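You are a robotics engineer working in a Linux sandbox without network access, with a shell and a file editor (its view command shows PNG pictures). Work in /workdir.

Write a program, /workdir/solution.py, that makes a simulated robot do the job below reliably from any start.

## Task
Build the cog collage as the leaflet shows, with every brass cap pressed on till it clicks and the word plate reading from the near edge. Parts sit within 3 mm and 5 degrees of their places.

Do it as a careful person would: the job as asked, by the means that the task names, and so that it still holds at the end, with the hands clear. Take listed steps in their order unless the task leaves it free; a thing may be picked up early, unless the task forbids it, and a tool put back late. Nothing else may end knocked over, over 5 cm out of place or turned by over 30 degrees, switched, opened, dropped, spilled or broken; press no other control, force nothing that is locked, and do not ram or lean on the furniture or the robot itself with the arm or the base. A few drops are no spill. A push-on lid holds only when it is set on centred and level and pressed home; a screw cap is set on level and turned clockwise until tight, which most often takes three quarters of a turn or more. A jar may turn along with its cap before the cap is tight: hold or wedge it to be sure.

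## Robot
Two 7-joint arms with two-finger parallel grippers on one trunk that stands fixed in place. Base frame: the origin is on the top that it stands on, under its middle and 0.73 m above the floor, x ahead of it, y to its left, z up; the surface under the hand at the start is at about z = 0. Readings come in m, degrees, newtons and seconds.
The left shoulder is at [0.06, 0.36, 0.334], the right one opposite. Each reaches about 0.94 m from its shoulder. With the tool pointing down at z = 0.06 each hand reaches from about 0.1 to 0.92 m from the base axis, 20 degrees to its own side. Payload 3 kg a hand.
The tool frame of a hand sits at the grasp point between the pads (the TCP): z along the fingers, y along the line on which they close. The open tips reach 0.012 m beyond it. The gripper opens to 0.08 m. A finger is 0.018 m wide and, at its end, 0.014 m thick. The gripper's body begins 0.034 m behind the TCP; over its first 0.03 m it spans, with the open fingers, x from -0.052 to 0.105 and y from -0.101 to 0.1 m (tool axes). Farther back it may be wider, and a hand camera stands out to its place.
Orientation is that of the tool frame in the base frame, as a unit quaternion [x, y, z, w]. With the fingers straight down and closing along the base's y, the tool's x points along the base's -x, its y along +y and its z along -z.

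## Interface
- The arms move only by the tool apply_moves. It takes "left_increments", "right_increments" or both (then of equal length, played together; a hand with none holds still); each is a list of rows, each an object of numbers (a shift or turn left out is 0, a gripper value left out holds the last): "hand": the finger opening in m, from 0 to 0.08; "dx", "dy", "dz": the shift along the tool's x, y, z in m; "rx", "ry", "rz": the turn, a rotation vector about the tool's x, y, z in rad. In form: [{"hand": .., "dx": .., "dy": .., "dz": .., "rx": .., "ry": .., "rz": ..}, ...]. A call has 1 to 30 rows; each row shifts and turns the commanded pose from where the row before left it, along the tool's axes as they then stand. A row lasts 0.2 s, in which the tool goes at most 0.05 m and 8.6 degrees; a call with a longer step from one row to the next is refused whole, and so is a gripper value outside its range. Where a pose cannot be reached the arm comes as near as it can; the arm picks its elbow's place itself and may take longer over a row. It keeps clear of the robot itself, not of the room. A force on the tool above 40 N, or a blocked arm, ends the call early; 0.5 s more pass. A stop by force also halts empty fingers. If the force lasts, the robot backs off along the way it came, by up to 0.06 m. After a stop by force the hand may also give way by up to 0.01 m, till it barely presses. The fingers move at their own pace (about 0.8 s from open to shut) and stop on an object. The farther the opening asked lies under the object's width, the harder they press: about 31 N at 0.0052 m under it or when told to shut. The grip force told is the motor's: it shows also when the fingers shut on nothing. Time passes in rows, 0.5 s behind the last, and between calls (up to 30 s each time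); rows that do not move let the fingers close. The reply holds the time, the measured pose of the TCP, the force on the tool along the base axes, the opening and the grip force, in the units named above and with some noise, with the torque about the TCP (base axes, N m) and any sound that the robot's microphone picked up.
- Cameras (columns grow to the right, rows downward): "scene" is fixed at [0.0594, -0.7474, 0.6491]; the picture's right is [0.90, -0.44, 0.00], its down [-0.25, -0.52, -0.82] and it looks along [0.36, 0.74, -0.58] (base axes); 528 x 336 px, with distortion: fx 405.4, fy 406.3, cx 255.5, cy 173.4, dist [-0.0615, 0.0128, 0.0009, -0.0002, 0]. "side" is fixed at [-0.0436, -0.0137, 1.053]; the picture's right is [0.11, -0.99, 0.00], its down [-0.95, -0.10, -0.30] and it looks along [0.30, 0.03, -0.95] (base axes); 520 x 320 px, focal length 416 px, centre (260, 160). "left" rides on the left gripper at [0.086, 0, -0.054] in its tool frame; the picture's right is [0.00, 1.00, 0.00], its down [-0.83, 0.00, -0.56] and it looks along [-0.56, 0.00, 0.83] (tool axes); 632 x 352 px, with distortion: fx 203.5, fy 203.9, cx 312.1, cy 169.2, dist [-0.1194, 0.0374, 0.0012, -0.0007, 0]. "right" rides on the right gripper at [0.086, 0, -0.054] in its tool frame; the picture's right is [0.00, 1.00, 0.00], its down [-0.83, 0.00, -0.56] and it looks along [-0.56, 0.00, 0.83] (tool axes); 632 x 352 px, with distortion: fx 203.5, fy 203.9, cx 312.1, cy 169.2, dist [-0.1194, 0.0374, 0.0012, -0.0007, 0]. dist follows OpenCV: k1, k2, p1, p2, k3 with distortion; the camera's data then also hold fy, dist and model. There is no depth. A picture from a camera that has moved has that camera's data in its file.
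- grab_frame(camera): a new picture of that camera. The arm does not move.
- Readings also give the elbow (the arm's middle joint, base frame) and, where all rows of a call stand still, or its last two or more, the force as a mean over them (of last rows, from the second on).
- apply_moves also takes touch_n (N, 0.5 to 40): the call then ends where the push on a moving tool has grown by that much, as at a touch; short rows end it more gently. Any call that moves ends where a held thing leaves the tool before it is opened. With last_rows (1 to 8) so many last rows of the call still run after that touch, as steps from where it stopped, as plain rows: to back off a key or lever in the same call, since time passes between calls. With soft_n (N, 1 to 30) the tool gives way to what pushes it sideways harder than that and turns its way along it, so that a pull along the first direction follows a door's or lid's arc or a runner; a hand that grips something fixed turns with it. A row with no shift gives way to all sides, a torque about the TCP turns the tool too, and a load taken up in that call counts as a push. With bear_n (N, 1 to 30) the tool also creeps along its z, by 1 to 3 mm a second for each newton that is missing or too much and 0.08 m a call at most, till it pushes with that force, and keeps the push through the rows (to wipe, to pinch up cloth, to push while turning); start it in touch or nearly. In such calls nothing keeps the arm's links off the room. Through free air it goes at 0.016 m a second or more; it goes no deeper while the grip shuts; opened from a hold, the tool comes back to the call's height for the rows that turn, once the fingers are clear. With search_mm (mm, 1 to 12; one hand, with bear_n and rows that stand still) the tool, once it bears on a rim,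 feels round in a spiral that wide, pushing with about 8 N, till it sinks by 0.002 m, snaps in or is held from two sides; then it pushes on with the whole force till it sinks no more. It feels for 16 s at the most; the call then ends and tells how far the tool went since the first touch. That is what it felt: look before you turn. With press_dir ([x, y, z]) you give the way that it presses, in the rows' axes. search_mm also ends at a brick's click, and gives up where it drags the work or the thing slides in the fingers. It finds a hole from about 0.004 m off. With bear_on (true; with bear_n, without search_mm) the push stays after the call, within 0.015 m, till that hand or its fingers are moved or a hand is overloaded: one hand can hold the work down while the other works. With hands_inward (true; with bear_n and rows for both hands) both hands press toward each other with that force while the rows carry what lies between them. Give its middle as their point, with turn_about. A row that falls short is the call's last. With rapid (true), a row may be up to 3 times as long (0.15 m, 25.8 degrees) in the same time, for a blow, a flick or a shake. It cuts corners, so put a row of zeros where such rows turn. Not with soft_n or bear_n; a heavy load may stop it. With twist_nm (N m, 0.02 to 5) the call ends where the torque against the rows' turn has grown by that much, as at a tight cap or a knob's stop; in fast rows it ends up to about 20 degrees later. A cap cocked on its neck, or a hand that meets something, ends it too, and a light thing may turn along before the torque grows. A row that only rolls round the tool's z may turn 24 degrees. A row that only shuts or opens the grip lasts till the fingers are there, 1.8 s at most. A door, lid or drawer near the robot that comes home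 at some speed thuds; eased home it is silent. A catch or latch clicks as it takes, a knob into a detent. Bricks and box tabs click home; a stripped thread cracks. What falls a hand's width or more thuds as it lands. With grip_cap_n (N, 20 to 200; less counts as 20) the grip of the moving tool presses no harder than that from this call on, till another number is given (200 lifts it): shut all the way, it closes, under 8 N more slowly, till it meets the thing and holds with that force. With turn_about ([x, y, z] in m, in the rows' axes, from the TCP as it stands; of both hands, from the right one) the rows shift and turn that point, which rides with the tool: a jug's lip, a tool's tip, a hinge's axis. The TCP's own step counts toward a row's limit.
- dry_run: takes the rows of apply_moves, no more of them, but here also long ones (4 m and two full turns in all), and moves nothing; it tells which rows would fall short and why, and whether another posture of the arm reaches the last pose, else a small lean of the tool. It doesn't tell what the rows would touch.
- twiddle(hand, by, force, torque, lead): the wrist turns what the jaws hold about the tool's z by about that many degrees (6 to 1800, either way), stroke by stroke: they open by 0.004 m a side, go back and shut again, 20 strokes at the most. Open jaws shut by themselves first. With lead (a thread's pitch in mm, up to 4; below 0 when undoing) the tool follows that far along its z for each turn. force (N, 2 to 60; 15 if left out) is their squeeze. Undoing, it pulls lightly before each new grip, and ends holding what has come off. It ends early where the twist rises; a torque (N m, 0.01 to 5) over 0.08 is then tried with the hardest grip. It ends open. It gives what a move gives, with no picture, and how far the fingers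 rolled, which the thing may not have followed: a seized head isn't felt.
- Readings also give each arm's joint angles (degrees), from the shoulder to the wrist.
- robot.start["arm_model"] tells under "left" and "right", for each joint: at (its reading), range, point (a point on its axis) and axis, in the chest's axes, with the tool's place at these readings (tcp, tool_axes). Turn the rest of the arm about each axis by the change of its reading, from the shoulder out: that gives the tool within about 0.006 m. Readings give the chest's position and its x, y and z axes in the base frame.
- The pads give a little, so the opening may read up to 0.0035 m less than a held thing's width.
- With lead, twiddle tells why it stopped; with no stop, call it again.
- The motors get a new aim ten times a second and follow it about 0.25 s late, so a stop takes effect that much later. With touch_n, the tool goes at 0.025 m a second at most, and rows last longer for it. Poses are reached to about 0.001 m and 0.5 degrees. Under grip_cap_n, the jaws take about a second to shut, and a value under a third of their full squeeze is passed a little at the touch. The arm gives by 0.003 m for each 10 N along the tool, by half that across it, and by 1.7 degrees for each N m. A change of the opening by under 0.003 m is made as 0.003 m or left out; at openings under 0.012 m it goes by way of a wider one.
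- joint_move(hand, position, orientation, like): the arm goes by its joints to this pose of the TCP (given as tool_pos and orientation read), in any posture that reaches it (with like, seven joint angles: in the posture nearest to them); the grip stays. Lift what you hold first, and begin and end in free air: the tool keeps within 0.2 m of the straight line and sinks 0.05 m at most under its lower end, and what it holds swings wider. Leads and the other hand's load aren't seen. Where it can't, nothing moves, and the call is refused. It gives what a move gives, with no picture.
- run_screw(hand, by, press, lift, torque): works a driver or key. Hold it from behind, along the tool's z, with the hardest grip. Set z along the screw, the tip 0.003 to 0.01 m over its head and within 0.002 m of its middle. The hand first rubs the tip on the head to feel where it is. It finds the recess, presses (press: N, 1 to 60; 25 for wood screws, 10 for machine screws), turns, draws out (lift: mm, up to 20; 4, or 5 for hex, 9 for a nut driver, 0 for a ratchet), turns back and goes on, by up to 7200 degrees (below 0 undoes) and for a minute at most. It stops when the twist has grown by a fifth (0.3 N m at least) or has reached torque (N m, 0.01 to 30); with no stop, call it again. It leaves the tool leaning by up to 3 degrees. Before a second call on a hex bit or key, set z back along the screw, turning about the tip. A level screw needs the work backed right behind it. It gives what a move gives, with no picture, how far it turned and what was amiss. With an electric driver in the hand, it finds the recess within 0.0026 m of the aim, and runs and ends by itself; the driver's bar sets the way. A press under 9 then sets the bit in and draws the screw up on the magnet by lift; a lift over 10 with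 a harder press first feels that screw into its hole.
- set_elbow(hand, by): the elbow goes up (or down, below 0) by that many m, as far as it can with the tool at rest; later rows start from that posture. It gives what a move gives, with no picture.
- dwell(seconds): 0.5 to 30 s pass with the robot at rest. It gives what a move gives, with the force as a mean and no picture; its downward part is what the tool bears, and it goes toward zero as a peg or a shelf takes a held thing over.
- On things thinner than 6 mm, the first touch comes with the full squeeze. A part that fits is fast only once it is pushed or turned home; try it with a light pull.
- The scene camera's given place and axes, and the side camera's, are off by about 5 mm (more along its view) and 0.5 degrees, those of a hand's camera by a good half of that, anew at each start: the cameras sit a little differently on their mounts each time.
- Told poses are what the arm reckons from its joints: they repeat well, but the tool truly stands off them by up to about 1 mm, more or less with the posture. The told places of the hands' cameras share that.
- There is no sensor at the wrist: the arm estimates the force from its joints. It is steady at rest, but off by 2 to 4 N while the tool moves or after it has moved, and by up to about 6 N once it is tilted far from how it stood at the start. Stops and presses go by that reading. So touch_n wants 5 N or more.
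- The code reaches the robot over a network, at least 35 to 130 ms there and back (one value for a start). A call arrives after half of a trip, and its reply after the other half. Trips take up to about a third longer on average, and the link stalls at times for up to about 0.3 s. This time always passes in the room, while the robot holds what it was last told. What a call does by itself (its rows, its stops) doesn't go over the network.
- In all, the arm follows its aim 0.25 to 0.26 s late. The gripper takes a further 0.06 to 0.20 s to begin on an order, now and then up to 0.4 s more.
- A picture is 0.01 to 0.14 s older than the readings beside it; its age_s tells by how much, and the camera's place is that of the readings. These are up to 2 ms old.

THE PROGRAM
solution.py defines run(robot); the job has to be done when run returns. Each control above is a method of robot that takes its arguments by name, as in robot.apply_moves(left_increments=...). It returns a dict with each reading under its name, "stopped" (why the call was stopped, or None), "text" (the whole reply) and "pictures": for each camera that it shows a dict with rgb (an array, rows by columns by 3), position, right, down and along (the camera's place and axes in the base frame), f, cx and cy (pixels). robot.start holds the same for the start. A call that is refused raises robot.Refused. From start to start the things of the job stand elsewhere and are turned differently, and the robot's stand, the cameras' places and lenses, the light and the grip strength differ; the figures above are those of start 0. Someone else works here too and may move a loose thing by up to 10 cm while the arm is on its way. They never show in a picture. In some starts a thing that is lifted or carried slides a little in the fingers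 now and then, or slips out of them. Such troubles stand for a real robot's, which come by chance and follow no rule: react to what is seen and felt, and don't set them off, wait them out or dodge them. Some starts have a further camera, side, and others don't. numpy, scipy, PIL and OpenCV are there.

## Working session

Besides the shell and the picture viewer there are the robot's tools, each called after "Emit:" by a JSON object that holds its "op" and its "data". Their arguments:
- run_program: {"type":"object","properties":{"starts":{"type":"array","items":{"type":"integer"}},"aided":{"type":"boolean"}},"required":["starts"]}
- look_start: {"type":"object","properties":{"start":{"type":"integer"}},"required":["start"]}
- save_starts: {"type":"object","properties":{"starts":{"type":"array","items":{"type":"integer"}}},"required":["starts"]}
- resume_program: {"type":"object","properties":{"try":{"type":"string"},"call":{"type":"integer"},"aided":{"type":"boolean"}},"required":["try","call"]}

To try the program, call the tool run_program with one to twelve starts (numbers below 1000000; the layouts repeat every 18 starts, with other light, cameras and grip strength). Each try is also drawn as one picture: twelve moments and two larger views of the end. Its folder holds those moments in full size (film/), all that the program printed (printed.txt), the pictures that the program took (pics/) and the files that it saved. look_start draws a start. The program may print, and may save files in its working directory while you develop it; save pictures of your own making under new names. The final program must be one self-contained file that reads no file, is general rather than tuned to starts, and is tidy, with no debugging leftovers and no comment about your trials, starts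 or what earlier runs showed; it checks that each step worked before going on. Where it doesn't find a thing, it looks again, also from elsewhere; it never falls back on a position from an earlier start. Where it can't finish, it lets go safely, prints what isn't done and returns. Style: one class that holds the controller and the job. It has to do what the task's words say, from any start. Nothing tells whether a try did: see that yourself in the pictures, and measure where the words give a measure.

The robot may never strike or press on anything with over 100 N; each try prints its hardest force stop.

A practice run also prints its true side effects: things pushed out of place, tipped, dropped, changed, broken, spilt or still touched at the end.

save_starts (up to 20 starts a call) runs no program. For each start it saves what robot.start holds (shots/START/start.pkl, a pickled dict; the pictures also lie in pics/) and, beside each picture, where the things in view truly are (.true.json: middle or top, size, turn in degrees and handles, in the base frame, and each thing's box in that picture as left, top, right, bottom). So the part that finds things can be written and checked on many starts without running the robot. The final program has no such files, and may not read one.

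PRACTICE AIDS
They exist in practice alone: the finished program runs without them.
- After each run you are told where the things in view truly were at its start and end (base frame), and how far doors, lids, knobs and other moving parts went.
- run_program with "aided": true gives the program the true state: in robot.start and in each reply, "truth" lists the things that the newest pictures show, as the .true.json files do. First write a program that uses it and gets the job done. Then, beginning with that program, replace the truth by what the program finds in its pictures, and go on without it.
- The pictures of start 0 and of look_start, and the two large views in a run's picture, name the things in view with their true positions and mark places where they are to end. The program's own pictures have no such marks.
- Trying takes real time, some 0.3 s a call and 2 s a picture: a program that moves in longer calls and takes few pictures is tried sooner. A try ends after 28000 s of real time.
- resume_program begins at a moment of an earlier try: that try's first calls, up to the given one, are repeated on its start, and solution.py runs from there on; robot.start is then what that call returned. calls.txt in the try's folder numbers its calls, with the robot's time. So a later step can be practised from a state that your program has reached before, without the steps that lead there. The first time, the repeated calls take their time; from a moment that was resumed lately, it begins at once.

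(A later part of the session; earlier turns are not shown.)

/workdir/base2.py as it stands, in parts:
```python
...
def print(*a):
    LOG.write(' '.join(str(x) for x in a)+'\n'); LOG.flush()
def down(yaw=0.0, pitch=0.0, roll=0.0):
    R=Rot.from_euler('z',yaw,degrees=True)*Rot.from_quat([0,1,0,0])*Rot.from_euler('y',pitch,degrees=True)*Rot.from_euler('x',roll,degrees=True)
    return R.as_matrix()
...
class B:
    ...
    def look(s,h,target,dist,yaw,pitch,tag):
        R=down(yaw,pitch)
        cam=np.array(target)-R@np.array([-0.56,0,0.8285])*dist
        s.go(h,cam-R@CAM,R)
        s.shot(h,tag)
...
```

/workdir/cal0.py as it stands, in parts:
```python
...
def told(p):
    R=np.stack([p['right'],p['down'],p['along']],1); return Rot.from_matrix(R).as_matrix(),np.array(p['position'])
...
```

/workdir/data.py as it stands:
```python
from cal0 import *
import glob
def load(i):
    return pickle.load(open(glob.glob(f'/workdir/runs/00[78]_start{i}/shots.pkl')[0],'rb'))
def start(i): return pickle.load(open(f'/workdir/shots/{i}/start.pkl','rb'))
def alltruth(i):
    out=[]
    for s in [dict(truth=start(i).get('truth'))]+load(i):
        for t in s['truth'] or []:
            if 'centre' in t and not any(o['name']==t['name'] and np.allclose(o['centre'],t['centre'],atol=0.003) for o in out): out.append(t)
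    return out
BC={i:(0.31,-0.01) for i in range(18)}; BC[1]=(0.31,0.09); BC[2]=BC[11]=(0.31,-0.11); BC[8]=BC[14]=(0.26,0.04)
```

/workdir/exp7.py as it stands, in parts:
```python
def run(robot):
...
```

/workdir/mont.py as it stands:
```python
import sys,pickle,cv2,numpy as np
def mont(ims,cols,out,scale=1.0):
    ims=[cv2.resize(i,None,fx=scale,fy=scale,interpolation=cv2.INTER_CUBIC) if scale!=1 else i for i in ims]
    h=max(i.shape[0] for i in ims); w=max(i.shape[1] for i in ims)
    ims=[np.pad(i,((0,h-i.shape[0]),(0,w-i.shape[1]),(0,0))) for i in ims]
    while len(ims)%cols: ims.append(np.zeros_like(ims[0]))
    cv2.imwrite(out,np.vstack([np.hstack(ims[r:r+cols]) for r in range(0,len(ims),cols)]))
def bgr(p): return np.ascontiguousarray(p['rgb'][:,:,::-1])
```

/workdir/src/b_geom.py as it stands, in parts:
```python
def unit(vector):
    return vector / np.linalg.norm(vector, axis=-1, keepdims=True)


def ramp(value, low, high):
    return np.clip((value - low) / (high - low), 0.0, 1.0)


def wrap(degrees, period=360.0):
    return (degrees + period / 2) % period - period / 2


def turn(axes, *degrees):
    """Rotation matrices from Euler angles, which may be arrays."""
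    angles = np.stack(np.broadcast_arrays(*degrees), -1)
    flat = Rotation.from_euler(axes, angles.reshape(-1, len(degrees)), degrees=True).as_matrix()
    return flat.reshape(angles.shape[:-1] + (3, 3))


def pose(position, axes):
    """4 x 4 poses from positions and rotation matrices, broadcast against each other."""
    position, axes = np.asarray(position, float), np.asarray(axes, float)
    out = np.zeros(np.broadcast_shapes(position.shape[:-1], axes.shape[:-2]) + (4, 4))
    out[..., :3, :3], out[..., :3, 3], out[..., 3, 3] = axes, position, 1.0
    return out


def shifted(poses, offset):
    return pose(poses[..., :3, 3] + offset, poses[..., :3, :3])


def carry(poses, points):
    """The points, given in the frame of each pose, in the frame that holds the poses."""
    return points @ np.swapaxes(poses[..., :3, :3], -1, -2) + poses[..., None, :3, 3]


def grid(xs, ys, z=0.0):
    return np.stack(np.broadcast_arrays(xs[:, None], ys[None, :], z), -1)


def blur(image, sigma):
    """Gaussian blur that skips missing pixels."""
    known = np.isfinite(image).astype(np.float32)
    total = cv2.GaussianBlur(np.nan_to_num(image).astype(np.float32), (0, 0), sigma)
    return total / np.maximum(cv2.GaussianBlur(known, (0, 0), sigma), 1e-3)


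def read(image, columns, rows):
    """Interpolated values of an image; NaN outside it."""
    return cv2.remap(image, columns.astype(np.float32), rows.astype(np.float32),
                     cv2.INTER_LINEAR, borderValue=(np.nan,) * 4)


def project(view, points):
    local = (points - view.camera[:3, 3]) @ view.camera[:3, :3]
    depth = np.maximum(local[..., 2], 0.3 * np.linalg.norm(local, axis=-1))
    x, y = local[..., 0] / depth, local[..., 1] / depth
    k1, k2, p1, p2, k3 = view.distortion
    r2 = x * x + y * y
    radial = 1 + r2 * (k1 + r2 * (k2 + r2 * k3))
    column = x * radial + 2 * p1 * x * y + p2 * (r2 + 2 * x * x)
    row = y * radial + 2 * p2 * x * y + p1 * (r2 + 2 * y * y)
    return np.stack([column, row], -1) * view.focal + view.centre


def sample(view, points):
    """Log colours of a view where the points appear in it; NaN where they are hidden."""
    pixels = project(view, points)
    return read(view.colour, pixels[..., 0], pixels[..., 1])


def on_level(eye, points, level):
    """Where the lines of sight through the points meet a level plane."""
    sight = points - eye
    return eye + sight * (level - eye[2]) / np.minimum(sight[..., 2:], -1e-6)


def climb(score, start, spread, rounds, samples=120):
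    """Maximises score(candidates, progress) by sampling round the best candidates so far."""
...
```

```bash
cd /workdir; cat > src/a_head.py <<'E'
"""Builds the cog collage: finds each part with the hand cameras and fits it on its post."""
import warnings
from types import SimpleNamespace as Record

import cv2
import numpy as np
from scipy.optimize import least_squares
from scipy.spatial.transform import Rotation

MM = 0.001
UP = np.array([0.0, 0.0, 1.0])
SIDE = {"left": 1, "right": -1}
E
cat > src/c_kit.py <<'E'


def circle(radius, height, count):
    angle = np.linspace(0, 2 * np.pi, count, endpoint=False)
    return np.stack([radius * np.cos(angle), radius * np.sin(angle), height + 0 * angle], -1) * MM


def lathe(profile, step):
    """Points on the surface that (radius, height) corners in mm sweep about z."""
    rings = np.vstack([np.linspace(a, b, int(np.hypot(*np.subtract(b, a)) / step) + 2)
                       for a, b in zip(profile, profile[1:])])
    return np.vstack([circle(radius, z, int(6.3 * radius / step) + 1) for radius, z in rings])


def box(xs, ys, zs, step):
    """Points on the faces of a box whose limits are given in mm."""
    ticks = [np.linspace(low, high, int((high - low) / step) + 2) for low, high in (xs, ys, zs)]
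    points = np.stack(np.meshgrid(*ticks), -1).reshape(-1, 3)
    return points[((points == points.min(0)) | (points == points.max(0))).any(1)] * MM


# Each kind of part is described about its middle, with z along its hole.  tint is its hue as
# log(red / green) + j log(blue / green), None for black; width is what the fingers hold; they
# may reach down to floor and have to come within leeway of it.
def cog(name, radius, teeth, spokes, tint):
    faces = (-3,) if tint else (-3, -7)
    return Record(
        name=name + " cog", family=name + " cog", shape="cog", tint=tint, teeth=teeth,
        spokes=spokes, radius=radius * MM, half=7 * MM, fringe=1.7 * MM, width=19.5 * MM,
        floor=-3 * MM, leeway=4.5 * MM, holes=(),
        outline=np.vstack([circle(radius, z, 48) for z in faces]),
        solid=lathe([(0, 7), (10, 7), (10, -3), (radius + 2, -3), (radius + 2, -7)], 0.7))


def peg(name, family, profile, tint, holes, leeway):
    radius, half = np.max(profile, 0)
    return Record(
        name=name, family=family, shape="peg", tint=tint, radius=radius * MM, half=half * MM,
        fringe=0.0, width=2 * radius * MM, floor=-half * MM, leeway=leeway * MM, holes=holes,
        outline=np.vstack([circle(r, z, 24 if r else 1) for r, z in profile]),
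        solid=lathe(profile, 0.7))


BLUE = cog("blue", 21, 12, 0, -0.27 + 0.28j)
BLACK = cog("black", 33, 20, 5, None)
BROWN = cog("brown", 41, 24, 6, 0.47 - 0.33j)
GOLD = cog("gold", 23, 14, 0, 0.28 - 0.74j)
TEAL = cog("teal", 28, 16, 4, -0.38 - 0.09j)
RED = cog("red", 28, 16, 6, 0.82 - 0.10j)
SHORT = peg("short spacer", "spacer", [(0, 5), (8, 5), (8, -5), (0, -5)], 0.19 - 0.3j, (1, -1), 4.5)
TALL = peg("tall spacer", "spacer", [(0, 10), (8, 10), (8, -10), (0, -10)], 0.19 - 0.3j, (1, -1), 10)
CAP = peg("cap", "cap", [(0, 7), (4.5, 6.3), (7.5, 4.3), (7.5, -7), (0, -7)], 0.25 - 0.69j, (-1,), 6)
PLATE = Record(
    name="word plate", family="word plate", shape="plate", tint=None, radius=46 * MM,
    half=4.5 * MM, fringe=0.0, width=22 * MM, floor=-4.5 * MM, leeway=5 * MM, holes=(),
    outline=box((-45, 45), (-11, 11), (-4.5, 4.5), 99), solid=box((-45, 45), (-11, 11), (-4.5, 4.5), 0.7))
WORD = np.array([[dot == "#" for dot in row] for row in (
    "...######..###...##..#######..###...#####....###...##...#####.",
    "..###...#..###...##..###.###..###..###..###..###...##..##...#.",
    ".###.......###...##..###.###..###.###....###.###...##..###....",
    ".###.......###...##..######...###.###....###.###...##...####..",
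    ".###.......###...##..######...###.###....###.###...##.....###.",
    ".###.......###...##..###.###..###.###....###.###...##......##.",
    "..###...#..####..##..###..###.###..###..###..####..##..#...##.",
    "...######...######...###..###.###....#####....######...#####..")], float)

# The board as the leaflet draws it, in mm from the middle of its top: x away from the near edge,
# y to the left.  Posts and pins are (x, y, height).
BOARD_SIZE = np.array([170, 250, 12]) * MM
POSTS = {name: np.array(place) * MM for name, place in {
    "brown": (22, 72, 22), "teal": (44, 14, 32), "red": (-2, 18, 42), "black": (30, -38, 22),
    "gold": (48, -84, 32), "blue": (-16, -84, 22),
    "left pin": (-58, 59, 9), "right pin": (-58, -15, 9)}.items()}
LEAFLET_WIDTH, LEAFLET_HEIGHT, LEAFLET_SLOPE = 0.42, 0.27, np.tan(np.radians(60))

# The leaflet's steps; each seat is (kind, its posts, height of its underside in mm).
STEPS = (
    [(BLUE, ["blue"], 0), (BLACK, ["black"], 0), (BROWN, ["brown"], 0)],
    [(SHORT, ["teal"], 0), (SHORT, ["gold"], 0), (TALL, ["red"], 0)],
    [(GOLD, ["gold"], 10), (TEAL, ["teal"], 10)],
    [(RED, ["red"], 20)],
    [(CAP, [post], POSTS[post][2] / MM - 7) for post in POSTS if "pin" not in post],
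    [(PLATE, ["left pin", "right pin"], 0)])

# The robot.  Tool orientations are DOWN turned by yaw, then pitched and rolled.
DOWN = np.diag([-1.0, 1.0, -1.0])
SHOULDER = {hand: np.array([0.06, 0.36 * side, 0.334]) for hand, side in SIDE.items()}
CAMERA = pose([0.086, 0, -0.054], turn("y", -34.23) @ turn("z", 90))
HAND_BODY = np.vstack([
    box((-22, 22), (-101, 101), (-60, -34), 5), box((-32, 32), (-103, 101), (-160, -60), 12),
    box((-52, -25), (-20, 20), (-85, -41), 6), box((70, 112), (-25, 25), (-88, -48), 6),
    box((-45, 45), (-45, 45), (-260, -105), 15)])
FINGER = box((-9, 9), (0, 14), (-34, 12), 2.5)
FINGER[:, :2] *= 1 + ramp(FINGER[:, 2:], 12 * MM, -22 * MM) * [0.22, 0.86]


def orient(yaw, pitch=0.0, roll=0.0):
    return DOWN @ turn("ZYX", -np.asarray(yaw, float), pitch, roll)


def hand_points(opening):
    finger = FINGER + [0, opening / 2, 0]
    return np.vstack([finger, finger * [1, -1, 1], HAND_BODY])
E
cat > src/d_init.py <<'E'


class CogCollage:
    """Drives both arms, keeps track of the parts and builds the collage."""

    def __init__(self, robot):
        self.robot = robot
        self.state = robot.start
        self.aim = {hand: self.tool(hand) for hand in SIDE}
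        self.mount = {hand: np.eye(4) for hand in SIDE}
        self.grey = {}
        self.board = {}
        self.bare = {}
        self.mat = None
        self.hand = None
        self.loose = []
        self.steps = [[Record(kind=kind, posts=posts, level=level * MM, done=False)
                       for kind, posts, level in step] for step in STEPS]

    def tool(self, hand):
        axes = Rotation.from_quat(self.state[hand + "_orientation"]).as_matrix()
        return pose(self.state[hand + "_tool_pos"], axes)

    def opening(self):
        return self.state[self.hand + "_opening"]

    def seats(self, done):
        return [seat for step in self.steps for seat in step if seat.done == done]

    def seat_pose(self, seat):
        """Where a part belongs; its x, the way to read the word, points to the right."""
        x, y, _ = np.mean([POSTS[post] for post in seat.posts], 0)
        return self.board[self.hand] @ pose([x, y, seat.level + seat.kind.half], turn("z", -90))
E
cat > src/e_see.py <<'E'

    # ---------------------------------------------------------------- the board and the mat

    def photo(self):
        """A picture by the working hand, with the gripper blanked out."""
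        hand = self.hand
        picture = self.robot.grab_frame(camera=hand)["pictures"][hand]
        axes = np.stack([picture[axis] for axis in ("right", "down", "along")], 1)
        axes = Rotation.from_matrix(axes).as_matrix() @ CAMERA[:3, :3].T
        tool = pose(self.state[hand + "_tool_pos"], axes)
        view = Record(
            hand=hand, told=tool @ CAMERA, camera=tool @ CAMERA @ self.mount[hand],
            colour=np.log(picture["rgb"].astype(np.float32) + 8), bare=None,
            focal=np.array([picture["f"], picture.get("fy", picture["f"])]),
            centre=np.array([picture["cx"], picture["cy"]]),
            distortion=picture.get("dist", np.zeros(5)))
        hidden = np.zeros(view.colour.shape[:2], np.uint8)
        hidden[-50:] = 1
        for side in (1, -1):
            finger = (FINGER[FINGER[:, 2] > -30 * MM] + [0, self.opening() / 2, 0]) * [1, side, 1]
            pixels = project(view, carry(tool, finger)).astype(np.int32)
            cv2.fillConvexPoly(hidden, cv2.convexHull(pixels), 1)
        margin = 5 if hand in self.board else 21
        view.colour[cv2.dilate(hidden, np.ones((margin, margin))) > 0] = np.nan
        if self.mat is not None:
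            self.balance(view)
        return view

    def balance(self, view):
        """Makes a view's colours relative to the mat's grey."""
        spots = grid(*[np.arange(low + 0.01, high - 0.01, 0.008) for low, high in self.mat.T])
        beside = (np.abs(spots[..., :2]) > BOARD_SIZE[:2] / 2 + 0.03).any(-1)
        colours = sample(view, carry(self.frame, spots - UP * BOARD_SIZE[2]))[beside]
        if np.isfinite(colours[:, 0]).sum() > 40 or view.hand not in self.grey:
            self.grey[view.hand] = np.nan_to_num(np.nanmedian(colours, 0), nan=np.nanmedian(view.colour))
        view.colour -= self.grey[view.hand]

    def find_board(self, views):
        """The pose of the large warm-coloured oblong, or None."""
        points = grid(np.arange(0.1, 0.65, 2 * MM), np.arange(-0.5, 0.5, 2 * MM), 0.02)
        warmth = [sample(view, points) @ [1, 0, -1] for view in views]
        warmth = mosaic(views, points, [image - np.nanpercentile(image, 25) for image in warmth])
        warm = cv2.morphologyEx(np.uint8(blur(warmth, 1.5) > 0.2), cv2.MORPH_OPEN, np.ones((9, 9)))
        count, labels = cv2.connectedComponents(warm)
        for label in range(1, count):
            (x, y), size, angle = cv2.minAreaRect(points[labels == label][:, :2].astype(np.float32))
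            if np.allclose(sorted(size), BOARD_SIZE[:2] + 0.015, atol=0.035):
                return pose([x, y, 0.02], turn("z", wrap(angle + 90 * (size[0] > size[1]), 180)))
        return None

    def calibrate(self, views, board):
        """Finds how the camera sits on the hand, and the board's height, from the board's print."""
        step = 0.5 * MM
        xs, ys = [np.arange(4 * MM - size / 2, size / 2 - 4 * MM, step) for size in BOARD_SIZE[:2]]
        spots = grid(np.arange(20, len(ys) - 20, 18), np.arange(20, len(xs) - 20, 18))
        spots = spots[..., :2].reshape(-1, 2).astype(np.float32)
        guess = np.r_[np.zeros(6), board[2, 3]]

        def mount(values):
            return pose(values[:3], Rotation.from_rotvec(values[3:6]).as_matrix())

        def scatter(values, sights, good):
            cameras = [view.told @ mount(values) for view in views]
            hits = np.array([on_level(camera[:3, 3], carry(camera, sight), values[6])
                             for camera, sight in zip(cameras, sights)])[..., :2]
            middle = (hits * good[..., None]).sum(0) / np.maximum(good.sum(0), 1)[:, None]
            height = np.mean([camera[2, 3] - values[6] for camera in cameras])
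            return (hits - middle)[good].ravel() / height / 0.002

        for repeat in range(3):
            sheets = [sample(view, carry(board, grid(xs, ys)))[..., 1:].mean(-1) for view in views]
            sheets = [np.where(np.isfinite(sheet), blur(sheet, 1.5) - blur(sheet, 10), 0) for sheet in sheets]
            sheets = [np.uint8(np.clip(128 + 300 * sheet, 0, 255)) for sheet in sheets]
            pattern = np.uint8(np.median(sheets, 0)) if repeat else sheets[0]
            sights, good = [], []
            for view, sheet in zip(views, sheets):
                found = cv2.calcOpticalFlowPyrLK(pattern, sheet, spots, None, winSize=(25, 25), maxLevel=2)[0]
                good.append([np.corrcoef(cv2.getRectSubPix(pattern, (25, 25), a.tolist()).ravel(),
                                         cv2.getRectSubPix(sheet, (25, 25), b.tolist()).ravel())[0, 1] > 0.9
                             for a, b in zip(spots, np.clip(found, 0, spots.max(0) + 15))])
                points = np.c_[xs[0] + found[:, 1] * step, ys[0] + found[:, 0] * step, 0 * found[:, 0]]
                sights.append(carry(np.linalg.inv(view.camera) @ board, points))
            good = np.array(good) & (np.sum(good, 0) >= 3)
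            if good.sum() < 100:
                return None
            guess = least_squares(scatter, guess, loss="soft_l1", x_scale=MM, args=(sights, good)).x
            board = pose([*board[:2, 3], guess[6]], board[:3, :3])
            self.mount[self.hand] = mount(guess)
            for view in views:
                view.camera = view.told @ mount(guess)
        return board

    def find_posts(self, views, board):
        """The board's exact pose, from what stands out of its print; None if the posts are not seen."""
        step = 0.5 * MM
        xs, ys = [np.arange(-size / 2 - 0.015, size / 2 + 0.015, step) for size in BOARD_SIZE[:2]]
        points = carry(board, grid(xs, ys))
        sheets = np.array([sample(view, points) for view in views])
        for _ in range(2):
            bare = np.nanmedian(sheets, 0)
            sheets = np.array([sheet - lighting(sheet - bare) for sheet in sheets])
        bare = np.nanmedian(sheets, 0)
        self.bare[self.hand] = Record(colour=bare, points=points, step=step,
                                      corner=board @ pose([xs[0], ys[0], 0], np.eye(3)))
        brass = [blur(ramp((sheet - bare) @ [0.5, 0.5, -1], 0.05, 0.4), 3.5) for sheet in sheets]
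        shafts = np.array([(x, y, z) for x, y, height in POSTS.values()
                           for z in np.arange(3 * MM, height - 2 * MM, MM)])

        def moved(values):
            return board @ pose(values * [1, 1, 0], turn("z", values[..., 2]))

        def score(values, _=None):
            posts = carry(moved(values), shafts)
            return np.mean([np.nan_to_num(self.on_print(image, view, posts)).mean(-1)
                            for view, image in zip(views, brass)], 0)

        best = climb(score, [0, 0, 0], [4 * MM, 4 * MM, 1.0], 18, 400)
        return moved(best) if score(best[None])[0] > 0.25 else None

    def on_print(self, image, view, points):
        """Reads an image of the board's top where it lies behind the points."""
        bare = self.bare[view.hand]
        behind = carry(np.linalg.inv(bare.corner), on_level(view.camera[:3, 3], points, bare.corner[2, 3]))
        return read(image, behind[..., 1] / bare.step, behind[..., 0] / bare.step)

    def find_mat(self, views):
        """The mat's limits in the board's frame: where it gives way to the lighter table."""
        limits = np.zeros((2, 2))
        for axis, (row, sign) in product((0, 1), enumerate((-1, 1))):
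            outward = np.arange(BOARD_SIZE[axis] / 2 + 0.01, 0.6 if axis else 0.3, MM)
            along = np.arange(*limits[:, 0], 0.005) if axis else np.arange(-0.35, 0.35, 0.005)
            points = grid(sign * outward, along, -BOARD_SIZE[2])[..., [axis, 1 - axis, 2]]
            light = np.array([sample(view, carry(self.frame, points)).mean(-1) for view in views])
            rise = np.nan_to_num(np.nanmean(np.clip(light[:, 6:] - light[:, :-6], -0.3, 0.3), (0, 2)))
            first = np.argmax(rise > 0.6 * rise.max())
            limits[row, axis] = sign * outward[3 + first + np.argmax(rise[first:first + 6])]
        return limits

    def ground(self, points):
        """The height of the board, the mat or the table under the points."""
        local = carry(np.linalg.inv(self.frame), points)[..., :2]
        on_mat = ((local > self.mat[0]) & (local < self.mat[1])).all(-1)
        on_board = (np.abs(local) < BOARD_SIZE[:2] / 2).all(-1)
        return np.where(on_board, self.frame[2, 3], on_mat * (self.frame[2, 3] - BOARD_SIZE[2]))

    # ---------------------------------------------------------------- finding parts

    def likeness(self, kind, view, points):
        """How much a view looks like this kind of part at the points, from 0 to 1."""
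        colour = sample(view, points)
        tint = colour[..., 0] - colour[..., 1] + 1j * (colour[..., 2] - colour[..., 1])
        if kind.tint:
            tint = tint / kind.tint
            like = ramp(tint.real - 2 * np.maximum(np.abs(tint.imag) - 0.12, 0), 0.25, 0.75)
            if kind.family == "spacer":
                like *= ramp(tint.real, 1.9, 1.5)
        else:
            like = ramp(-colour.mean(-1), 0.15, 0.6) * ramp(np.abs(tint), 0.4, 0.25)
            if kind is PLATE:
                like = np.maximum(like, ramp(-tint.imag, 0.08, 0.2) * ramp(np.abs(tint), 0.6, 0.45))
        bare = self.bare[view.hand]
        if view.bare is None:
            view.bare = bare.colour + lighting(sample(view, bare.points) - bare.colour)
        change = np.abs(colour - self.on_print(view.bare, view, points)).max(-1)
        return np.float32(like * np.nan_to_num(ramp(change, 0.08, 0.25), nan=1.0))

    def spot_parts(self, views):
        """Rough poses of the parts that are not on their seats, largest kinds first."""
        step = 1.5 * MM
        xs, ys = [np.arange(low - 0.14, high + 0.14, step) for low, high in self.mat.T]
        points = carry(self.frame, grid(xs, ys))
        points[..., 2] = self.ground(points)
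        local = grid(xs, ys)[..., :2]
        free = (local[..., 0] < self.mat[1, 0] + 0.005) | (np.abs(local[..., 1]) > LEAFLET_WIDTH / 2)
        edge = (np.abs(local) - BOARD_SIZE[:2] / 2).max(-1)
        rim = (edge > -2 * MM) & (edge < 14 * MM)
        taken = [(POSTS[post][:2], 6 * MM) for post in POSTS]
        parts = []
        for kind in (BROWN, RED, TEAL, BLUE, GOLD, BLACK, PLATE, CAP, SHORT):
            wanted = sum(seat.kind.family == kind.family for seat in self.seats(False))
            if not wanted:
                continue
            level = points + UP * (4 * MM if kind.shape == "cog" else 7 * MM)
            like = mosaic(views, level, [self.likeness(kind, view, level) for view in views])
            like = np.float32(np.nan_to_num(like) * free * ~(rim & (kind.family in ("spacer", "word plate"))))
            for middle, radius in taken:
                like[np.linalg.norm(local - middle, axis=-1) < radius] = 0
            yaws = np.arange(0, 180, 10) if kind is PLATE else [0]
            match = np.array([cv2.filter2D(like, -1, stencil(kind, yaw, step)) for yaw in yaws])
            for _ in range(wanted):
                which, row, column = np.unravel_index(match.argmax(), match.shape)
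                if match.max() < 0.2:
                    break
                place = pose(points[row, column] + UP * kind.half, self.frame[:3, :3] @ turn("z", yaws[which]))
                parts.append(Record(kind=kind, pose=place, score=match.max()))
                match[:, np.linalg.norm(local - local[row, column], axis=-1) < 1.7 * kind.radius] = 0
                for offset in np.linspace(-0.036, 0.036, 7) if kind is PLATE else [0]:
                    middle = local[row, column] + offset * turn("z", yaws[which])[:2, 0]
                    taken.append((middle, (14 * MM if kind is PLATE else kind.radius) + 5 * MM))
        return parts

    def scorer(self, kind, views, middle):
        """A function that rates poses near middle by how well their outlines fit the views."""
        step = 0.4 * MM
        ticks = np.arange(-kind.radius - 0.02, kind.radius + 0.02, step)
        normals = circle(1000, 0, 24)[:, :2]
        shares = np.array([1, 3, 5, 7])[:, None] / 8
        crops = []
        for view in views:
            sight = middle - view.camera[:3, 3]
            across = unit(np.cross(view.camera[:3, 1], sight))
            frame = pose(view.camera[:3, 3], np.stack([across, np.cross(unit(sight), across), unit(sight)], 1))
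            points = carry(frame, grid(ticks, ticks, np.linalg.norm(sight)))
            like = self.likeness(kind, view, points)
            light = np.float32(sample(view, points)[..., 0])
            crops.append((np.linalg.inv(frame), np.linalg.norm(sight), light,
                          [blur(like, sigma) + 0 * like for sigma in (4.0, 2.0, 1.0)]))

        def look_up(image, flat):
            pixels = ((flat - ticks[0]) / step).reshape(len(flat), -1, 2)
            return read(image, pixels[..., 1], pixels[..., 0]).reshape(flat.shape[:-1])

        def score(poses, progress=1.0):
            stage = min(int(progress * 3.5), 2)
            band = (3 * MM, 1.6 * MM, 0.9 * MM)[stage] + kind.fringe
            total = []
            for inverse, distance, light, likes in crops:
                local = inverse @ poses

                def flatten(points):
                    points = carry(local, points)
                    return points[..., :2] * distance / points[..., 2:]

                flat = flatten(kind.outline)
                corners = np.take_along_axis(flat, (flat @ normals.T).argmax(1)[..., None], 1)
                sides = np.roll(corners, -1, 1) - corners
                outward = unit(sides[..., ::-1] * [1, -1] + 1e-9)[:, :, None]
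                rim = corners[:, :, None] + sides[:, :, None] * shares
                contrast = look_up(likes[stage], rim - band * outward) - look_up(likes[stage], rim + band * outward)
                weight = np.linalg.norm(sides, axis=-1)[..., None] * np.isfinite(contrast)
                length = np.linalg.norm(sides, axis=-1).sum(1) * len(shares)
                value = np.nansum(contrast * weight, (1, 2)) / np.maximum(weight.sum((1, 2)), 0.5 * length)
                for end in (1, -1) if kind.holes else ():
                    face = look_up(light, flatten(np.vstack([circle(1, 0, 4), circle(5.5, 0, 8)]) + UP * end * kind.half))
                    hole = np.nan_to_num(ramp(np.median(face[:, 4:], 1) - face[:, :4].mean(1), 0.15, 0.9))
                    value += (0.2 if end in kind.holes else -0.2) * hole * ramp(-end * local[:, 2, 2], 0.2, 0.5)
                total.append(value)
            return np.array(total)
        return score

    def fit(self, kind, views, start):
        """The pose near start that fits the views best, preferring those in which a part rests."""
        score = self.scorer(kind, views, start[:3, 3])

        def refine(origin, shift, tilt, spin, coarse):
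            def moved(values):
                turned = Rotation.from_rotvec(values[:, 3:], degrees=True).as_matrix()
                return pose(origin[:3, 3] + values[:, :3], turned @ origin[:3, :3])
            best = climb(lambda values, progress: score(moved(values), progress if coarse else 1.0).mean(0),
                         np.zeros(6), [shift, shift, shift, tilt, tilt, spin], 18 if coarse else 9)
            return moved(best[None])[0]

        def rated(place):
            return Record(kind=kind, pose=place, each=score(place[None])[:, 0], score=score(place[None]).mean(), lead=1.0)

        if kind.shape == "peg":
            middle = refine(pose(start[:3, 3], np.eye(3)), 4 * MM, 0, 0, True)[:3, 3]
            trial = pose(middle, turn("ZY", *np.meshgrid(np.arange(0, 360, 20), np.arange(0, 181, 15))).reshape(-1, 3, 3))
            fits = []
            for _ in range(3):
                place = trial[score(trial).mean(0).argmax()]
                fits.append(rated(refine(place, 0.8 * MM, 10, 10, False)))
                trial = trial[alignment(kind, trial[:, :3, 2], place[:3, 2]) < 0.7]
            best = max(fits, key=lambda found: found.score)
            lead = best.score - max([0] + [found.score for found in fits
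                                           if alignment(kind, found.pose[:3, 2], best.pose[:3, 2]) < 0.7])
        else:
            best, lead = rated(refine(start, 4 * MM, 5, 5 * (kind is PLATE), True)), 1.0
        axis = best.pose[:3, 2]
        rest = unit(axis * [1, 1, 0]) if abs(axis[2]) < 0.7 else UP * np.sign(axis[2])
        if axis @ rest > np.cos(np.radians(20 if kind.shape == "peg" else 4)):
            place = pose(best.pose[:3, 3], tilting(axis, rest) @ best.pose[:3, :3])
            resting = rated(refine(place, 0.5 * MM, 0, 3 if kind is PLATE or not rest[2] else 0, False))
            if resting.score > best.score - 0.03:
                best = resting
                gap = carry(best.pose, kind.solid)[:, 2].min() - self.ground(best.pose[None, :3, 3])[0]
                best.pose = shifted(best.pose, -UP * gap * (abs(gap) < 1.5 * MM))
        best.lead = lead
        return best

    def identify(self, part, views):
        """Fits a part to the views, telling spacers apart and finding which way it is turned."""
        kinds = (SHORT, TALL) if part.kind.family == "spacer" else (part.kind,)
        found = max((self.fit(kind, views, part.pose) for kind in kinds), key=lambda fit: fit.score)
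        if found.kind is PLATE:
            points = carry(found.pose, grid(np.linspace(-30.5, 30.5, 62) * MM, np.linspace(4, -4, 8) * MM, PLATE.half))
            ink = np.nanmean([sample(view, points)[..., 0].T for view in views], 0)
            ink = np.nan_to_num((ink - np.nanmean(ink)) / np.nanstd(ink))
            forward = np.mean(ink * (WORD - WORD[::-1, ::-1]))
            found.lead = abs(forward)
            found.pose = found.pose @ pose([0, 0, 0], turn("z", 0 if forward > 0 else 180))
        elif found.kind.shape == "cog":
            found.pose = found.pose @ pose([0, 0, 0], turn("z", self.spin(found, views)))
        return found

    def spin(self, part, views):
        """How far a cog is turned in its pose: spokes lie on x, teeth a third of a pitch further."""
        kind = part.kind
        angles, trial = np.arange(360), np.arange(0, 360, 0.25)
        total = 0
        for count, radius, lag in ((kind.teeth, kind.radius, 120), (kind.spokes, kind.radius / 2 + 2 * MM, 0)):
            points = carry(part.pose, circle(radius / MM, kind.floor / MM, 360))[None]
            like = np.nanmean([self.likeness(kind, view, points)[0] for view in views], 0)
            wave = np.nansum((like - np.nanmean(like)) * np.exp(1j * np.radians(count * angles)))
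            total += bool(count) * np.cos(np.angle(wave) - np.radians(count * trial + lag))
        return trial[np.argmax(total)]
E
cat >> src/b_geom.py <<'E'


def tilting(start, end):
    """The smallest rotation that takes one direction to another."""
    axis = np.cross(start, end)
    angle = np.arctan2(np.linalg.norm(axis), start @ end)
    return Rotation.from_rotvec(unit(axis + 1e-12) * angle).as_matrix()


def mosaic(views, points, images):
    """Blends images of the same points, favouring near views that look straight down."""
    sights = np.array([points - view.camera[:3, 3] for view in views])
    weights = np.isfinite(images) * (sights[..., 2] / (sights ** 2).sum(-1)) ** 4
    return np.nansum(images * weights, 0) / weights.sum(0)


def lighting(difference):
    """The smooth part of the difference between two pictures of the same surface."""
    level = np.nan_to_num(np.nanmedian(difference[::4, ::4], (0, 1)))
    rest = difference - level
    return level + blur(np.where(np.abs(rest).max(-1, keepdims=True) < 0.25, rest, np.nan), 16)
E
cat >> src/c_kit.py <<'E'


def alignment(kind, axes, axis):
    """The cosine between axes of a part; a spacer is the same either way up."""
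    return np.abs(axes @ axis) if len(kind.holes) == 2 else axes @ axis


def stencil(kind, yaw, step):
    """A filter that answers 1 to a part's footprint standing alone."""
    ticks = np.arange(-int(kind.radius / step) - 7, int(kind.radius / step) + 8) * step
    local = grid(ticks, ticks) @ turn("z", yaw)
    if kind is PLATE:
        depth = (PLATE.outline.max(0) - np.abs(local))[..., :2].min(-1)
    else:
        depth = kind.radius - np.linalg.norm(local, axis=-1)
    inside, outside = (depth > MM) & (depth < 9 * MM), (depth < -4 * MM) & (depth > -9 * MM)
    return np.float32(inside / inside.sum() - outside / outside.sum())
E
sed -i 's/^from types import/from itertools import product\nfrom types import/' src/a_head.py
cat > off.py <<'E'
import glob,pickle,time,sys,os
exec(''.join(open(f).read() for f in sorted(glob.glob('/workdir/src/[a-y]_*.py'))))
import data
from mont import mont
np.set_printoptions(suppress=True,linewidth=220,precision=2); warnings.simplefilter('ignore')
class Fake:
    def __init__(s,read): s.start=read
    def grab_frame(s,camera): return {'pictures':{camera:s.pic}}
def view(j,s):
    j.state=s['read']; j.hand=s['cam']; j.robot.pic=s['pic']; return j.photo()
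def setup(i):
    S=data.load(i); j=CogCollage(Fake(S[0]['read']))
    V=[view(j,s) for s in S if s['tag']!='leaf']; tags=[s['tag'] for s in S if s['tag']!='leaf']
    b=j.find_board([v for v,t in zip(V,tags) if t=='survey'])
    for h in SIDE:
        j.hand=h
        W=[v for v,t in zip(V,tags) if v.hand==h and t=='board']+[v for v,t in zip(V,tags) if v.hand==h and t=='survey'][1:]
        j.board[h]=j.find_posts(W,j.calibrate(W,b))
    for v in V: v.camera=v.told@j.mount[v.hand]
    j.frame=j.board['right']; j.mat=j.find_mat(V)
    for v in V: j.balance(v)
    return j,V,tags
NAME={'short cog spacer':'short spacer','tall cog spacer':'tall spacer','brass post cap':'cap','black word plate':'word plate'}
def match(T,p):
    T=[t for t in T if 'centre' in t and p.kind.family.split()[0] in t['name']+' word' and (p.kind.family!='word plate' or 'plate' in t['name']) and (p.kind is not BLACK or 'cog' in t['name'])]
    return min(T,key=lambda t:np.linalg.norm(t['centre']-p.pose[:3,3])) if T else None
def descr(p,t):
    tilt=np.degrees(np.arccos(np.clip(p.pose[2,2],-1,1))); yaw=np.degrees(np.arctan2(p.pose[1,0],p.pose[0,0])); k=p.kind
    per=360 if k is PLATE else 360/np.gcd(k.teeth,k.spokes) if k.shape=='cog' else 1e-3
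    return '%-12s %s d%s tilt %3.0f/%3d dyaw %5.1f s%.2f lead %.2f %s'%(k.name,'' if NAME.get(t['name'],t['name'])==k.name else 'WRONG',((p.pose[:3,3]-t['centre'])*1000).round(1),tilt,t['tilt'],wrap(yaw-t['yaw'],per),p.score,getattr(p,'lead',0),getattr(p,'each',''))
E
cat > t5.py <<'E'
from off import *
for i in map(int,sys.argv[1:]):
    j,V,tags=setup(i); t0=time.time(); P=j.spot_parts(V); T=data.alltruth(i)
    out=[]
    for p in P:
        t=match(T,p); e=np.linalg.norm((p.pose[:3,3]-t['centre'])[:2])*1000
        out.append('%s %.2f/%.0f'%(p.kind.name[:3],p.score,e))
    print(i,(j.mat*1000).ravel().round(),len(P),'t%.0f'%(time.time()-t0),' '.join(out),flush=True)
E
(OMP_NUM_THREADS=1 python3 t5.py 0 1 2 3 4 5 6 7 8 > o1.txt 2>&1 &) ; OMP_NUM_THREADS=1 timeout 550 python3 t5.py 9 10 11 12 13 14 15 16 17 > o2.txt 2>&1; sleep 10; cat o1.txt o2.txt
```

```text
0 [-115. -408.  205.  404.] 16 t68 bro 0.94/0 red 0.96/1 tea 0.97/0 blu 0.93/1 gol 0.96/1 bla 0.79/3 wor 0.80/3 cap 1.00/0 cap 1.00/1 cap 0.99/1 cap 0.98/1 cap 0.97/1 cap 0.59/257 sho 0.91/1 sho 0.83/1 sho 0.57/323
1 [-115. -407.  200.  399.] 16 t59 bro 0.96/1 red 0.95/1 tea 0.87/0 blu 0.93/0 gol 0.56/0 bla 0.84/2 wor 0.63/5 cap 1.00/1 cap 0.99/0 cap 0.99/2 cap 0.98/1 cap 0.97/1 cap 0.96/0 sho 0.94/1 sho 0.86/1 sho 0.80/1
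2 [-116. -405.  200.  400.] 16 t57 bro 0.75/1 red 0.94/1 tea 0.98/1 blu 0.95/1 gol 0.83/0 bla 0.81/2 wor 0.77/1 cap 1.00/1 cap 0.99/1 cap 0.96/1 cap 0.94/1 cap 0.91/1 cap 0.68/4 sho 0.98/2 sho 0.90/1 sho 0.84/2
3 [-115. -409.  200.  399.] 16 t53 bro 0.93/0 red 0.95/1 tea 0.89/2 blu 0.93/0 gol 0.96/1 bla 0.76/2 wor 0.80/3 cap 0.99/1 cap 0.99/1 cap 0.98/1 cap 0.98/2 cap 0.93/2 cap 0.59/221 sho 0.91/2 sho 0.87/2 sho 0.52/324
4 [-115. -408.  208.  398.] 16 t47 bro 0.94/1 red 0.96/1 tea 0.90/1 blu 0.93/1 gol 0.96/1 bla 0.81/2 wor 0.83/2 cap 1.00/1 cap 0.99/0 cap 0.98/1 cap 0.98/1 cap 0.83/0 cap 0.58/176 sho 0.93/1 sho 0.80/2 sho 0.49/197
5 [-115. -408.  202.  399.] 16 t49 bro 0.94/1 red 0.95/1 tea 0.97/1 blu 0.90/1 gol 0.96/1 bla 0.83/3 wor 0.81/2 cap 1.00/0 cap 0.99/1 cap 0.97/0 cap 0.97/1 cap 0.97/1 cap 0.90/2 sho 0.93/1 sho 0.93/1 sho 0.76/196
6 [-115. -409.  201.  399.] 16 t49 bro 0.94/0 red 0.96/0 tea 0.97/1 blu 0.91/0 gol 0.96/1 bla 0.82/2 wor 0.82/2 cap 1.00/1 cap 1.00/1 cap 0.99/0 cap 0.96/1 cap 0.95/1 cap 0.55/232 sho 0.89/1 sho 0.89/1 sho 0.51/356
7 [-116. -411.  201.  403.] 16 t50 bro 0.94/1 red 0.95/1 tea 0.72/1 blu 0.93/1 gol 0.96/0 bla 0.78/2 wor 0.82/1 cap 1.00/1 cap 1.00/2 cap 0.98/1 cap 0.98/0 cap 0.88/1 cap 0.85/1 sho 0.87/1 sho 0.80/1 sho 0.53/272
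9 [-115. -408.  200.  404.] 16 t68 bro 0.93/1 red 0.96/1 tea 0.85/1 blu 0.93/1 gol 0.95/0 bla 0.82/1 wor 0.82/2 cap 1.00/0 cap 0.99/1 cap 0.98/0 cap 0.97/0 cap 0.93/0 cap 0.55/293 sho 0.91/2 sho 0.86/2 sho 0.64/15
10 [-115. -405.  203.  403.] 16 t59 bro 0.92/2 red 0.96/1 tea 0.97/1 blu 0.92/0 gol 0.95/0 bla 0.74/2 wor 0.67/4 cap 1.00/1 cap 0.99/0 cap 0.99/1 cap 0.98/1 cap 0.97/1 cap 0.70/135 sho 0.96/1 sho 0.91/1 sho 0.88/1
11 [-115. -401.  202.  398.] 16 t55 bro 0.64/2 red 0.95/2 tea 0.97/1 blu 0.94/1 gol 0.93/1 bla 0.73/2 wor 0.79/3 cap 0.99/2 cap 0.99/1 cap 0.99/2 cap 0.96/0 cap 0.91/2 cap 0.74/6 sho 0.94/2 sho 0.91/1 sho 0.84/2
12 [-116. -410.  200.  403.] 16 t52 bro 0.94/1 red 0.96/1 tea 0.91/0 blu 0.91/0 gol 0.95/0 bla 0.87/2 wor 0.79/1 cap 1.00/1 cap 0.99/1 cap 0.99/0 cap 0.98/0 cap 0.98/0 cap 0.59/258 sho 0.96/0 sho 0.78/2 sho 0.55/289
13 [-116. -408.  201.  236.] 16 t39 bro 0.93/1 red 0.96/1 tea 0.81/2 blu 0.78/2 gol 0.95/1 bla 0.70/1 wor 0.74/3 cap 0.99/0 cap 0.99/1 cap 0.97/2 cap 0.89/1 cap 0.71/2 cap 0.57/225 sho 0.84/1 sho 0.80/1 sho 0.52/417
14 [-113. -395.  206.  409.] 16 t50 bro 0.92/1 red 0.95/1 tea 0.78/1 blu 0.93/0 gol 0.97/2 bla 0.70/2 wor 0.75/2 cap 0.99/0 cap 0.99/0 cap 0.99/1 cap 0.99/1 cap 0.95/1 cap 0.91/1 sho 0.97/2 sho 0.95/2 sho 0.54/375
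15 [-115. -408.  200.  402.] 16 t48 bro 0.93/1 red 0.96/0 tea 0.98/1 blu 0.92/0 gol 0.95/1 bla 0.80/1 wor 0.81/2 cap 1.00/1 cap 0.99/0 cap 0.99/0 cap 0.98/1 cap 0.97/0 cap 0.59/232 sho 0.87/1 sho 0.74/8 sho 0.62/8
16 [-116. -410.  204.  400.] 16 t51 bro 0.94/1 red 0.96/0 tea 0.95/1 blu 0.92/1 gol 0.93/0 bla 0.73/2 wor 0.81/2 cap 1.00/2 cap 0.97/0 cap 0.96/1 cap 0.96/1 cap 0.95/1 cap 0.87/1 sho 0.94/1 sho 0.86/1 sho 0.78/3
```

```bash
cd /workdir; pkill -f t5.py; python3 - <<'E'
import re
s=open('src/b_geom.py').read()
old=s[s.index('def project('):s.index('def sample(')]
new='''def project(view, points):
    local = np.float32(points - view.camera[:3, 3]).reshape(-1, 3) @ np.float32(view.camera[:3, :3])
    x, y, depth = local.T.reshape((3,) + points.shape[:-1])
    depth = np.maximum(depth, 0.3 * np.hypot(x, y))
    x, y = x / depth, y / depth
    fx, fy, cx, cy, k1, k2, p1, p2, k3 = view.lens
    r2 = x * x + y * y
    radial = 1 + r2 * (k1 + r2 * (k2 + r2 * k3))
    return (fx * (x * radial + 2 * p1 * x * y + p2 * (r2 + 2 * x * x)) + cx,
            fy * (y * radial + 2 * p2 * x * y + p1 * (r2 + 2 * y * y)) + cy)


'''
s=s.replace(old,new).replace('''    pixels = project(view, points)
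    return read(view.colour, pixels[..., 0], pixels[..., 1])''','''    return read(view.colour, *project(view, points))''')
old=s[s.index('def mosaic('):s.index('def lighting(')]
s=s.replace(old,'''def steepness(views, points):
    """Weights that favour near views which look straight down on the points."""
    sights = [np.float32(points - view.camera[:3, 3]) for view in views]
    return np.array([(sight[..., 2] / np.einsum("...i,...i", sight, sight)) ** 4 for sight in sights])


def blend(images, weights):
    return np.nansum(images * weights, 0) / (np.isfinite(images) * weights).sum(0)


''')
s=s.replace('''    return level + blur(np.where(np.abs(rest).max(-1, keepdims=True) < 0.25, rest, np.nan), 16)''','''    return level + blur(np.where(np.abs(rest[..., 2:]) < 0.25, rest, np.nan), 16)''')
open('src/b_geom.py','w').write(s)
s=open('src/e_see.py').read()
s=s.replace('''            focal=np.array([picture["f"], picture.get("fy", picture["f"])]),
            centre=np.array([picture["cx"], picture["cy"]]),
            distortion=picture.get("dist", np.zeros(5)))''','''            lens=np.float32([picture["f"], picture.get("fy", picture["f"]), picture["cx"], picture["cy"],
                             *picture.get("dist", np.zeros(5))]))''')
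s=s.replace("pixels = project(view, carry(tool, finger)).astype(np.int32)","pixels = np.int32(np.stack(project(view, carry(tool, finger)), 1))")
s=s.replace("warmth = mosaic(views, points, [image - np.nanpercentile(image, 25) for image in warmth])","warmth = blend([image - np.nanpercentile(image, 25) for image in warmth], steepness(views, points))")
old=s[s.index('    def likeness('):s.index('    def spot_parts(')]
s=s.replace(old,'''    def appearance(self, view, points):
        """Lightness and tint of a view at the points, and whether they differ from the bare board."""
        bare = self.bare[view.hand]
        if view.bare is None:
            view.bare = bare.colour + lighting(sample(view, bare.points) - bare.colour)
        colour = sample(view, points)
        red, green, blue = cv2.split(colour)
        change = np.max(cv2.split(np.abs(colour - self.on_print(view.bare, view, points))), 0)
        return Record(light=(red + green + blue) / 3, tint=red - green + 1j * (blue - green),
                      new=np.nan_to_num(ramp(change, 0.08, 0.25), nan=1.0))

''')
s=s.replace('''        step = 1.5 * MM
        xs, ys = [np.arange(low - 0.14''','''        step = 2 * MM
        xs, ys = [np.arange(low - 0.14''')
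s=s.replace('''        parts = []
        for kind in (BROWN''','''        looks = [self.appearance(view, points + UP * 6 * MM) for view in views]
        weights = steepness(views, points)
        parts = []
        for kind in (BROWN''')
s=s.replace('''            level = points + UP * (4 * MM if kind.shape == "cog" else 7 * MM)
            like = mosaic(views, level, [self.likeness(kind, view, level) for view in views])
''','''            like = blend([likeness(kind, look) for look in looks], weights)
''')
s=s.replace('''            like = self.likeness(kind, view, points)
            light = np.float32(sample(view, points)[..., 0])
            crops.append((np.linalg.inv(frame), np.linalg.norm(sight), light,''','''            look = self.appearance(view, points)
            like = likeness(kind, look)
            crops.append((np.linalg.inv(frame), np.linalg.norm(sight), look.light,''')
s=s.replace("self.likeness(kind, view, points)[0] for","likeness(kind, self.appearance(view, points))[0] for")
open('src/e_see.py','w').write(s)
s=open('src/c_kit.py').read()
s=s.replace('''def stencil(''','''def likeness(kind, look):
    """How much each pixel looks like this kind of part, from 0 to 1."""
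    if kind.tint:
        tint = look.tint / kind.tint
        like = ramp(tint.real - 2 * np.maximum(np.abs(tint.imag) - 0.12, 0), 0.25, 0.75)
        if kind.family == "spacer":
            like *= ramp(tint.real, 1.9, 1.5)
    else:
        like = ramp(-look.light, 0.15, 0.6) * ramp(np.abs(look.tint), 0.4, 0.25)
        if kind is PLATE:
            like = np.maximum(like, ramp(-look.tint.imag, 0.08, 0.2) * ramp(np.abs(look.tint), 0.6, 0.45))
    return like * look.new


def stencil(''').replace("int(kind.radius / step) - 7, int(kind.radius / step) + 8","int(kind.radius / step) - 5, int(kind.radius / step) + 6")
open('src/c_kit.py','w').write(s)
E
cat > t5.py <<'E'
from off import *
import cProfile,pstats
out={}
def main():
  for i in (13,0,14):
    j,V,tags=setup(i); P=j.spot_parts(V)
    for axis,sign,lo,hi in ((0,-1,.104,.13),(0,1,.18,.216),(1,-1,.39,.416),(1,1,.39,.416)):
        outward=np.arange(lo,hi,2*MM); along=np.arange(-.1,.18,0.005) if axis else np.arange(0.24,0.38,0.005)*np.resize([1,-1],28)
        pts=grid(sign*outward,along,-BOARD_SIZE[2])[...,[axis,1-axis,2]]; pts=carry(j.frame,pts); W=steepness(V,pts)
        C=np.array([sample(v,pts) for v in V])
        print(i,axis,sign,int(lo*1000),(np.nanmedian(blend(C.mean(-1),W),1)*100).round().astype(int),(np.nanmedian(blend(C@[1,0,-1],W),1)*100).round().astype(int))
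cProfile.run('main()','prof'); pstats.Stats('prof').sort_stats('cumtime').print_stats(16)
E
OMP_NUM_THREADS=1 python3 t5.py | grep -v '^$' | cut -c1-190
```

```text
Traceback (most recent call last):
  File "/workdir/t5.py", line 12, in <module>
    cProfile.run('main()','prof'); pstats.Stats('prof').sort_stats('cumtime').print_stats(16)
    ~~~~~~~~~~~~^^^^^^^^^^^^^^^^^
  File "<string>", line 1, in <module>
  File "/workdir/t5.py", line 8, in main
    outward=np.arange(lo,hi,2*MM); along=np.arange(-.1,.18,0.005) if axis else np.arange(0.24,0.38,0.005)*np.resize([1,-1],28)
                                                                               ~~~~~~~~~~~~~~~~~~~~~~~~~~^~~~~~~~~~~~~~~~~~~~~
ValueError: operands could not be broadcast together with shapes (29,) (28,) 
```

```bash
cd /workdir; sed -i 's/np.resize(\[1,-1\],28)/np.resize([1,-1],29)/' t5.py; OMP_NUM_THREADS=1 python3 t5.py | grep -v '^$' | cut -c1-170
```

```text
13 0 -1 104 [ 1  4  3  5  4  6 12 14 16 17 20 20 21 23] [-2 -2 -2 -2 -1  1  5  8  8  8  8  8  8  8]
13 0 1 180 [-7 -2  0  2  1  4  3  3 12 16 15 15 18 21 22 24 25 24] [-2 -2 -2 -2 -1 -2 -1  1  6  8  9  9  9  9  9  9  9  9]
13 1 -1 390 [ -3  -3  -2  -2  -1 -15 -37 -34 -28 -13   2  12  18] [-2 -2 -2 -2  1  8 15 12 11 10  9  9  9]
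13 1 1 390 [19 17 18 18 17 13 16 21 25 27 29 32 35] [-1 -1 -1 -1  4 13 15 11  9  9  9  9  9]
0 0 -1 104 [-1 -2 -2 -2 -2 -1  4  9 11 14 16 17 18 19] [-1 -1  0  0  0  3  6  9 10 10 10  9 10  9]
0 0 1 180 [-2 -3 -4 -2 -3 -3 -3  1  4  7  9 10 12 17 22 23 22 23] [-1 -1 -1 -1 -1  0  2  5  9 10 10 10 10 10 10 10 10 10]
0 1 -1 390 [ -2  -2  -2  -2  -3 -21 -36 -33 -26 -15   2  13  19] [-1 -1 -1 -1  1  8 13 12 11 11 10 10  9]
0 1 1 390 [11 10 11 12  9 -2 -2 12 16 19 21 24 28] [-1 -1 -1 -1  2  9 13 11 10 10 10 10 10]
14 0 -1 104 [ -5  -5  -6  -6  -8 -17 -20 -23 -23 -11  -1   5   8  10] [-1 -1 -1 -1  0  3  6  8  9 10 11 11 12 11]
14 0 1 180 [-3 -4 -4 -4 -5 -6 -7 -5 -2  1  2  5  7 10 11 12 13 13] [-1 -1 -1 -1 -1 -1  1  4  7  8  8  9  9  9  9 10 10 10]
14 1 -1 390 [ -3  -3  -2  -2  -4 -12 -16 -12  -6  -1   6  14  20] [-2 -2 -2 -1  2  8 11 10  9  9  9  9  9]
14 1 1 390 [ 6  6  6  6  6 -3 -5  5  9 13 15 20 24] [-1 -1 -1  0  3 10 12 10  9  9  9  9  9]
Sat Dec 26 00:43:17 2026    prof
         4015524 function calls (4014171 primitive calls) in 52.772 seconds
   Ordered by: cumulative time
   List reduced from 547 to 16 due to restriction <16>
   ncalls  tottime  percall  cumtime  percall filename:lineno(function)
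        1    0.000    0.000   52.772   52.772 {built-in method builtins.exec}
        1    0.004    0.004   52.772   52.772 <string>:1(<module>)
        1    0.005    0.005   52.769   52.769 /workdir/t5.py:4(main)
        3    0.005    0.002   37.965   12.655 /workdir/off.py:11(setup)
        6    0.255    0.042   21.926    3.654 <string>:384(find_posts)
        3    1.095    0.365   14.714    4.905 <string>:450(spot_parts)
        6    0.511    0.085   13.856    2.309 <string>:342(calibrate)
      429    0.486    0.001   10.210    0.024 <string>:56(blur)
      132    0.954    0.007    9.764    0.074 <string>:121(lighting)
```

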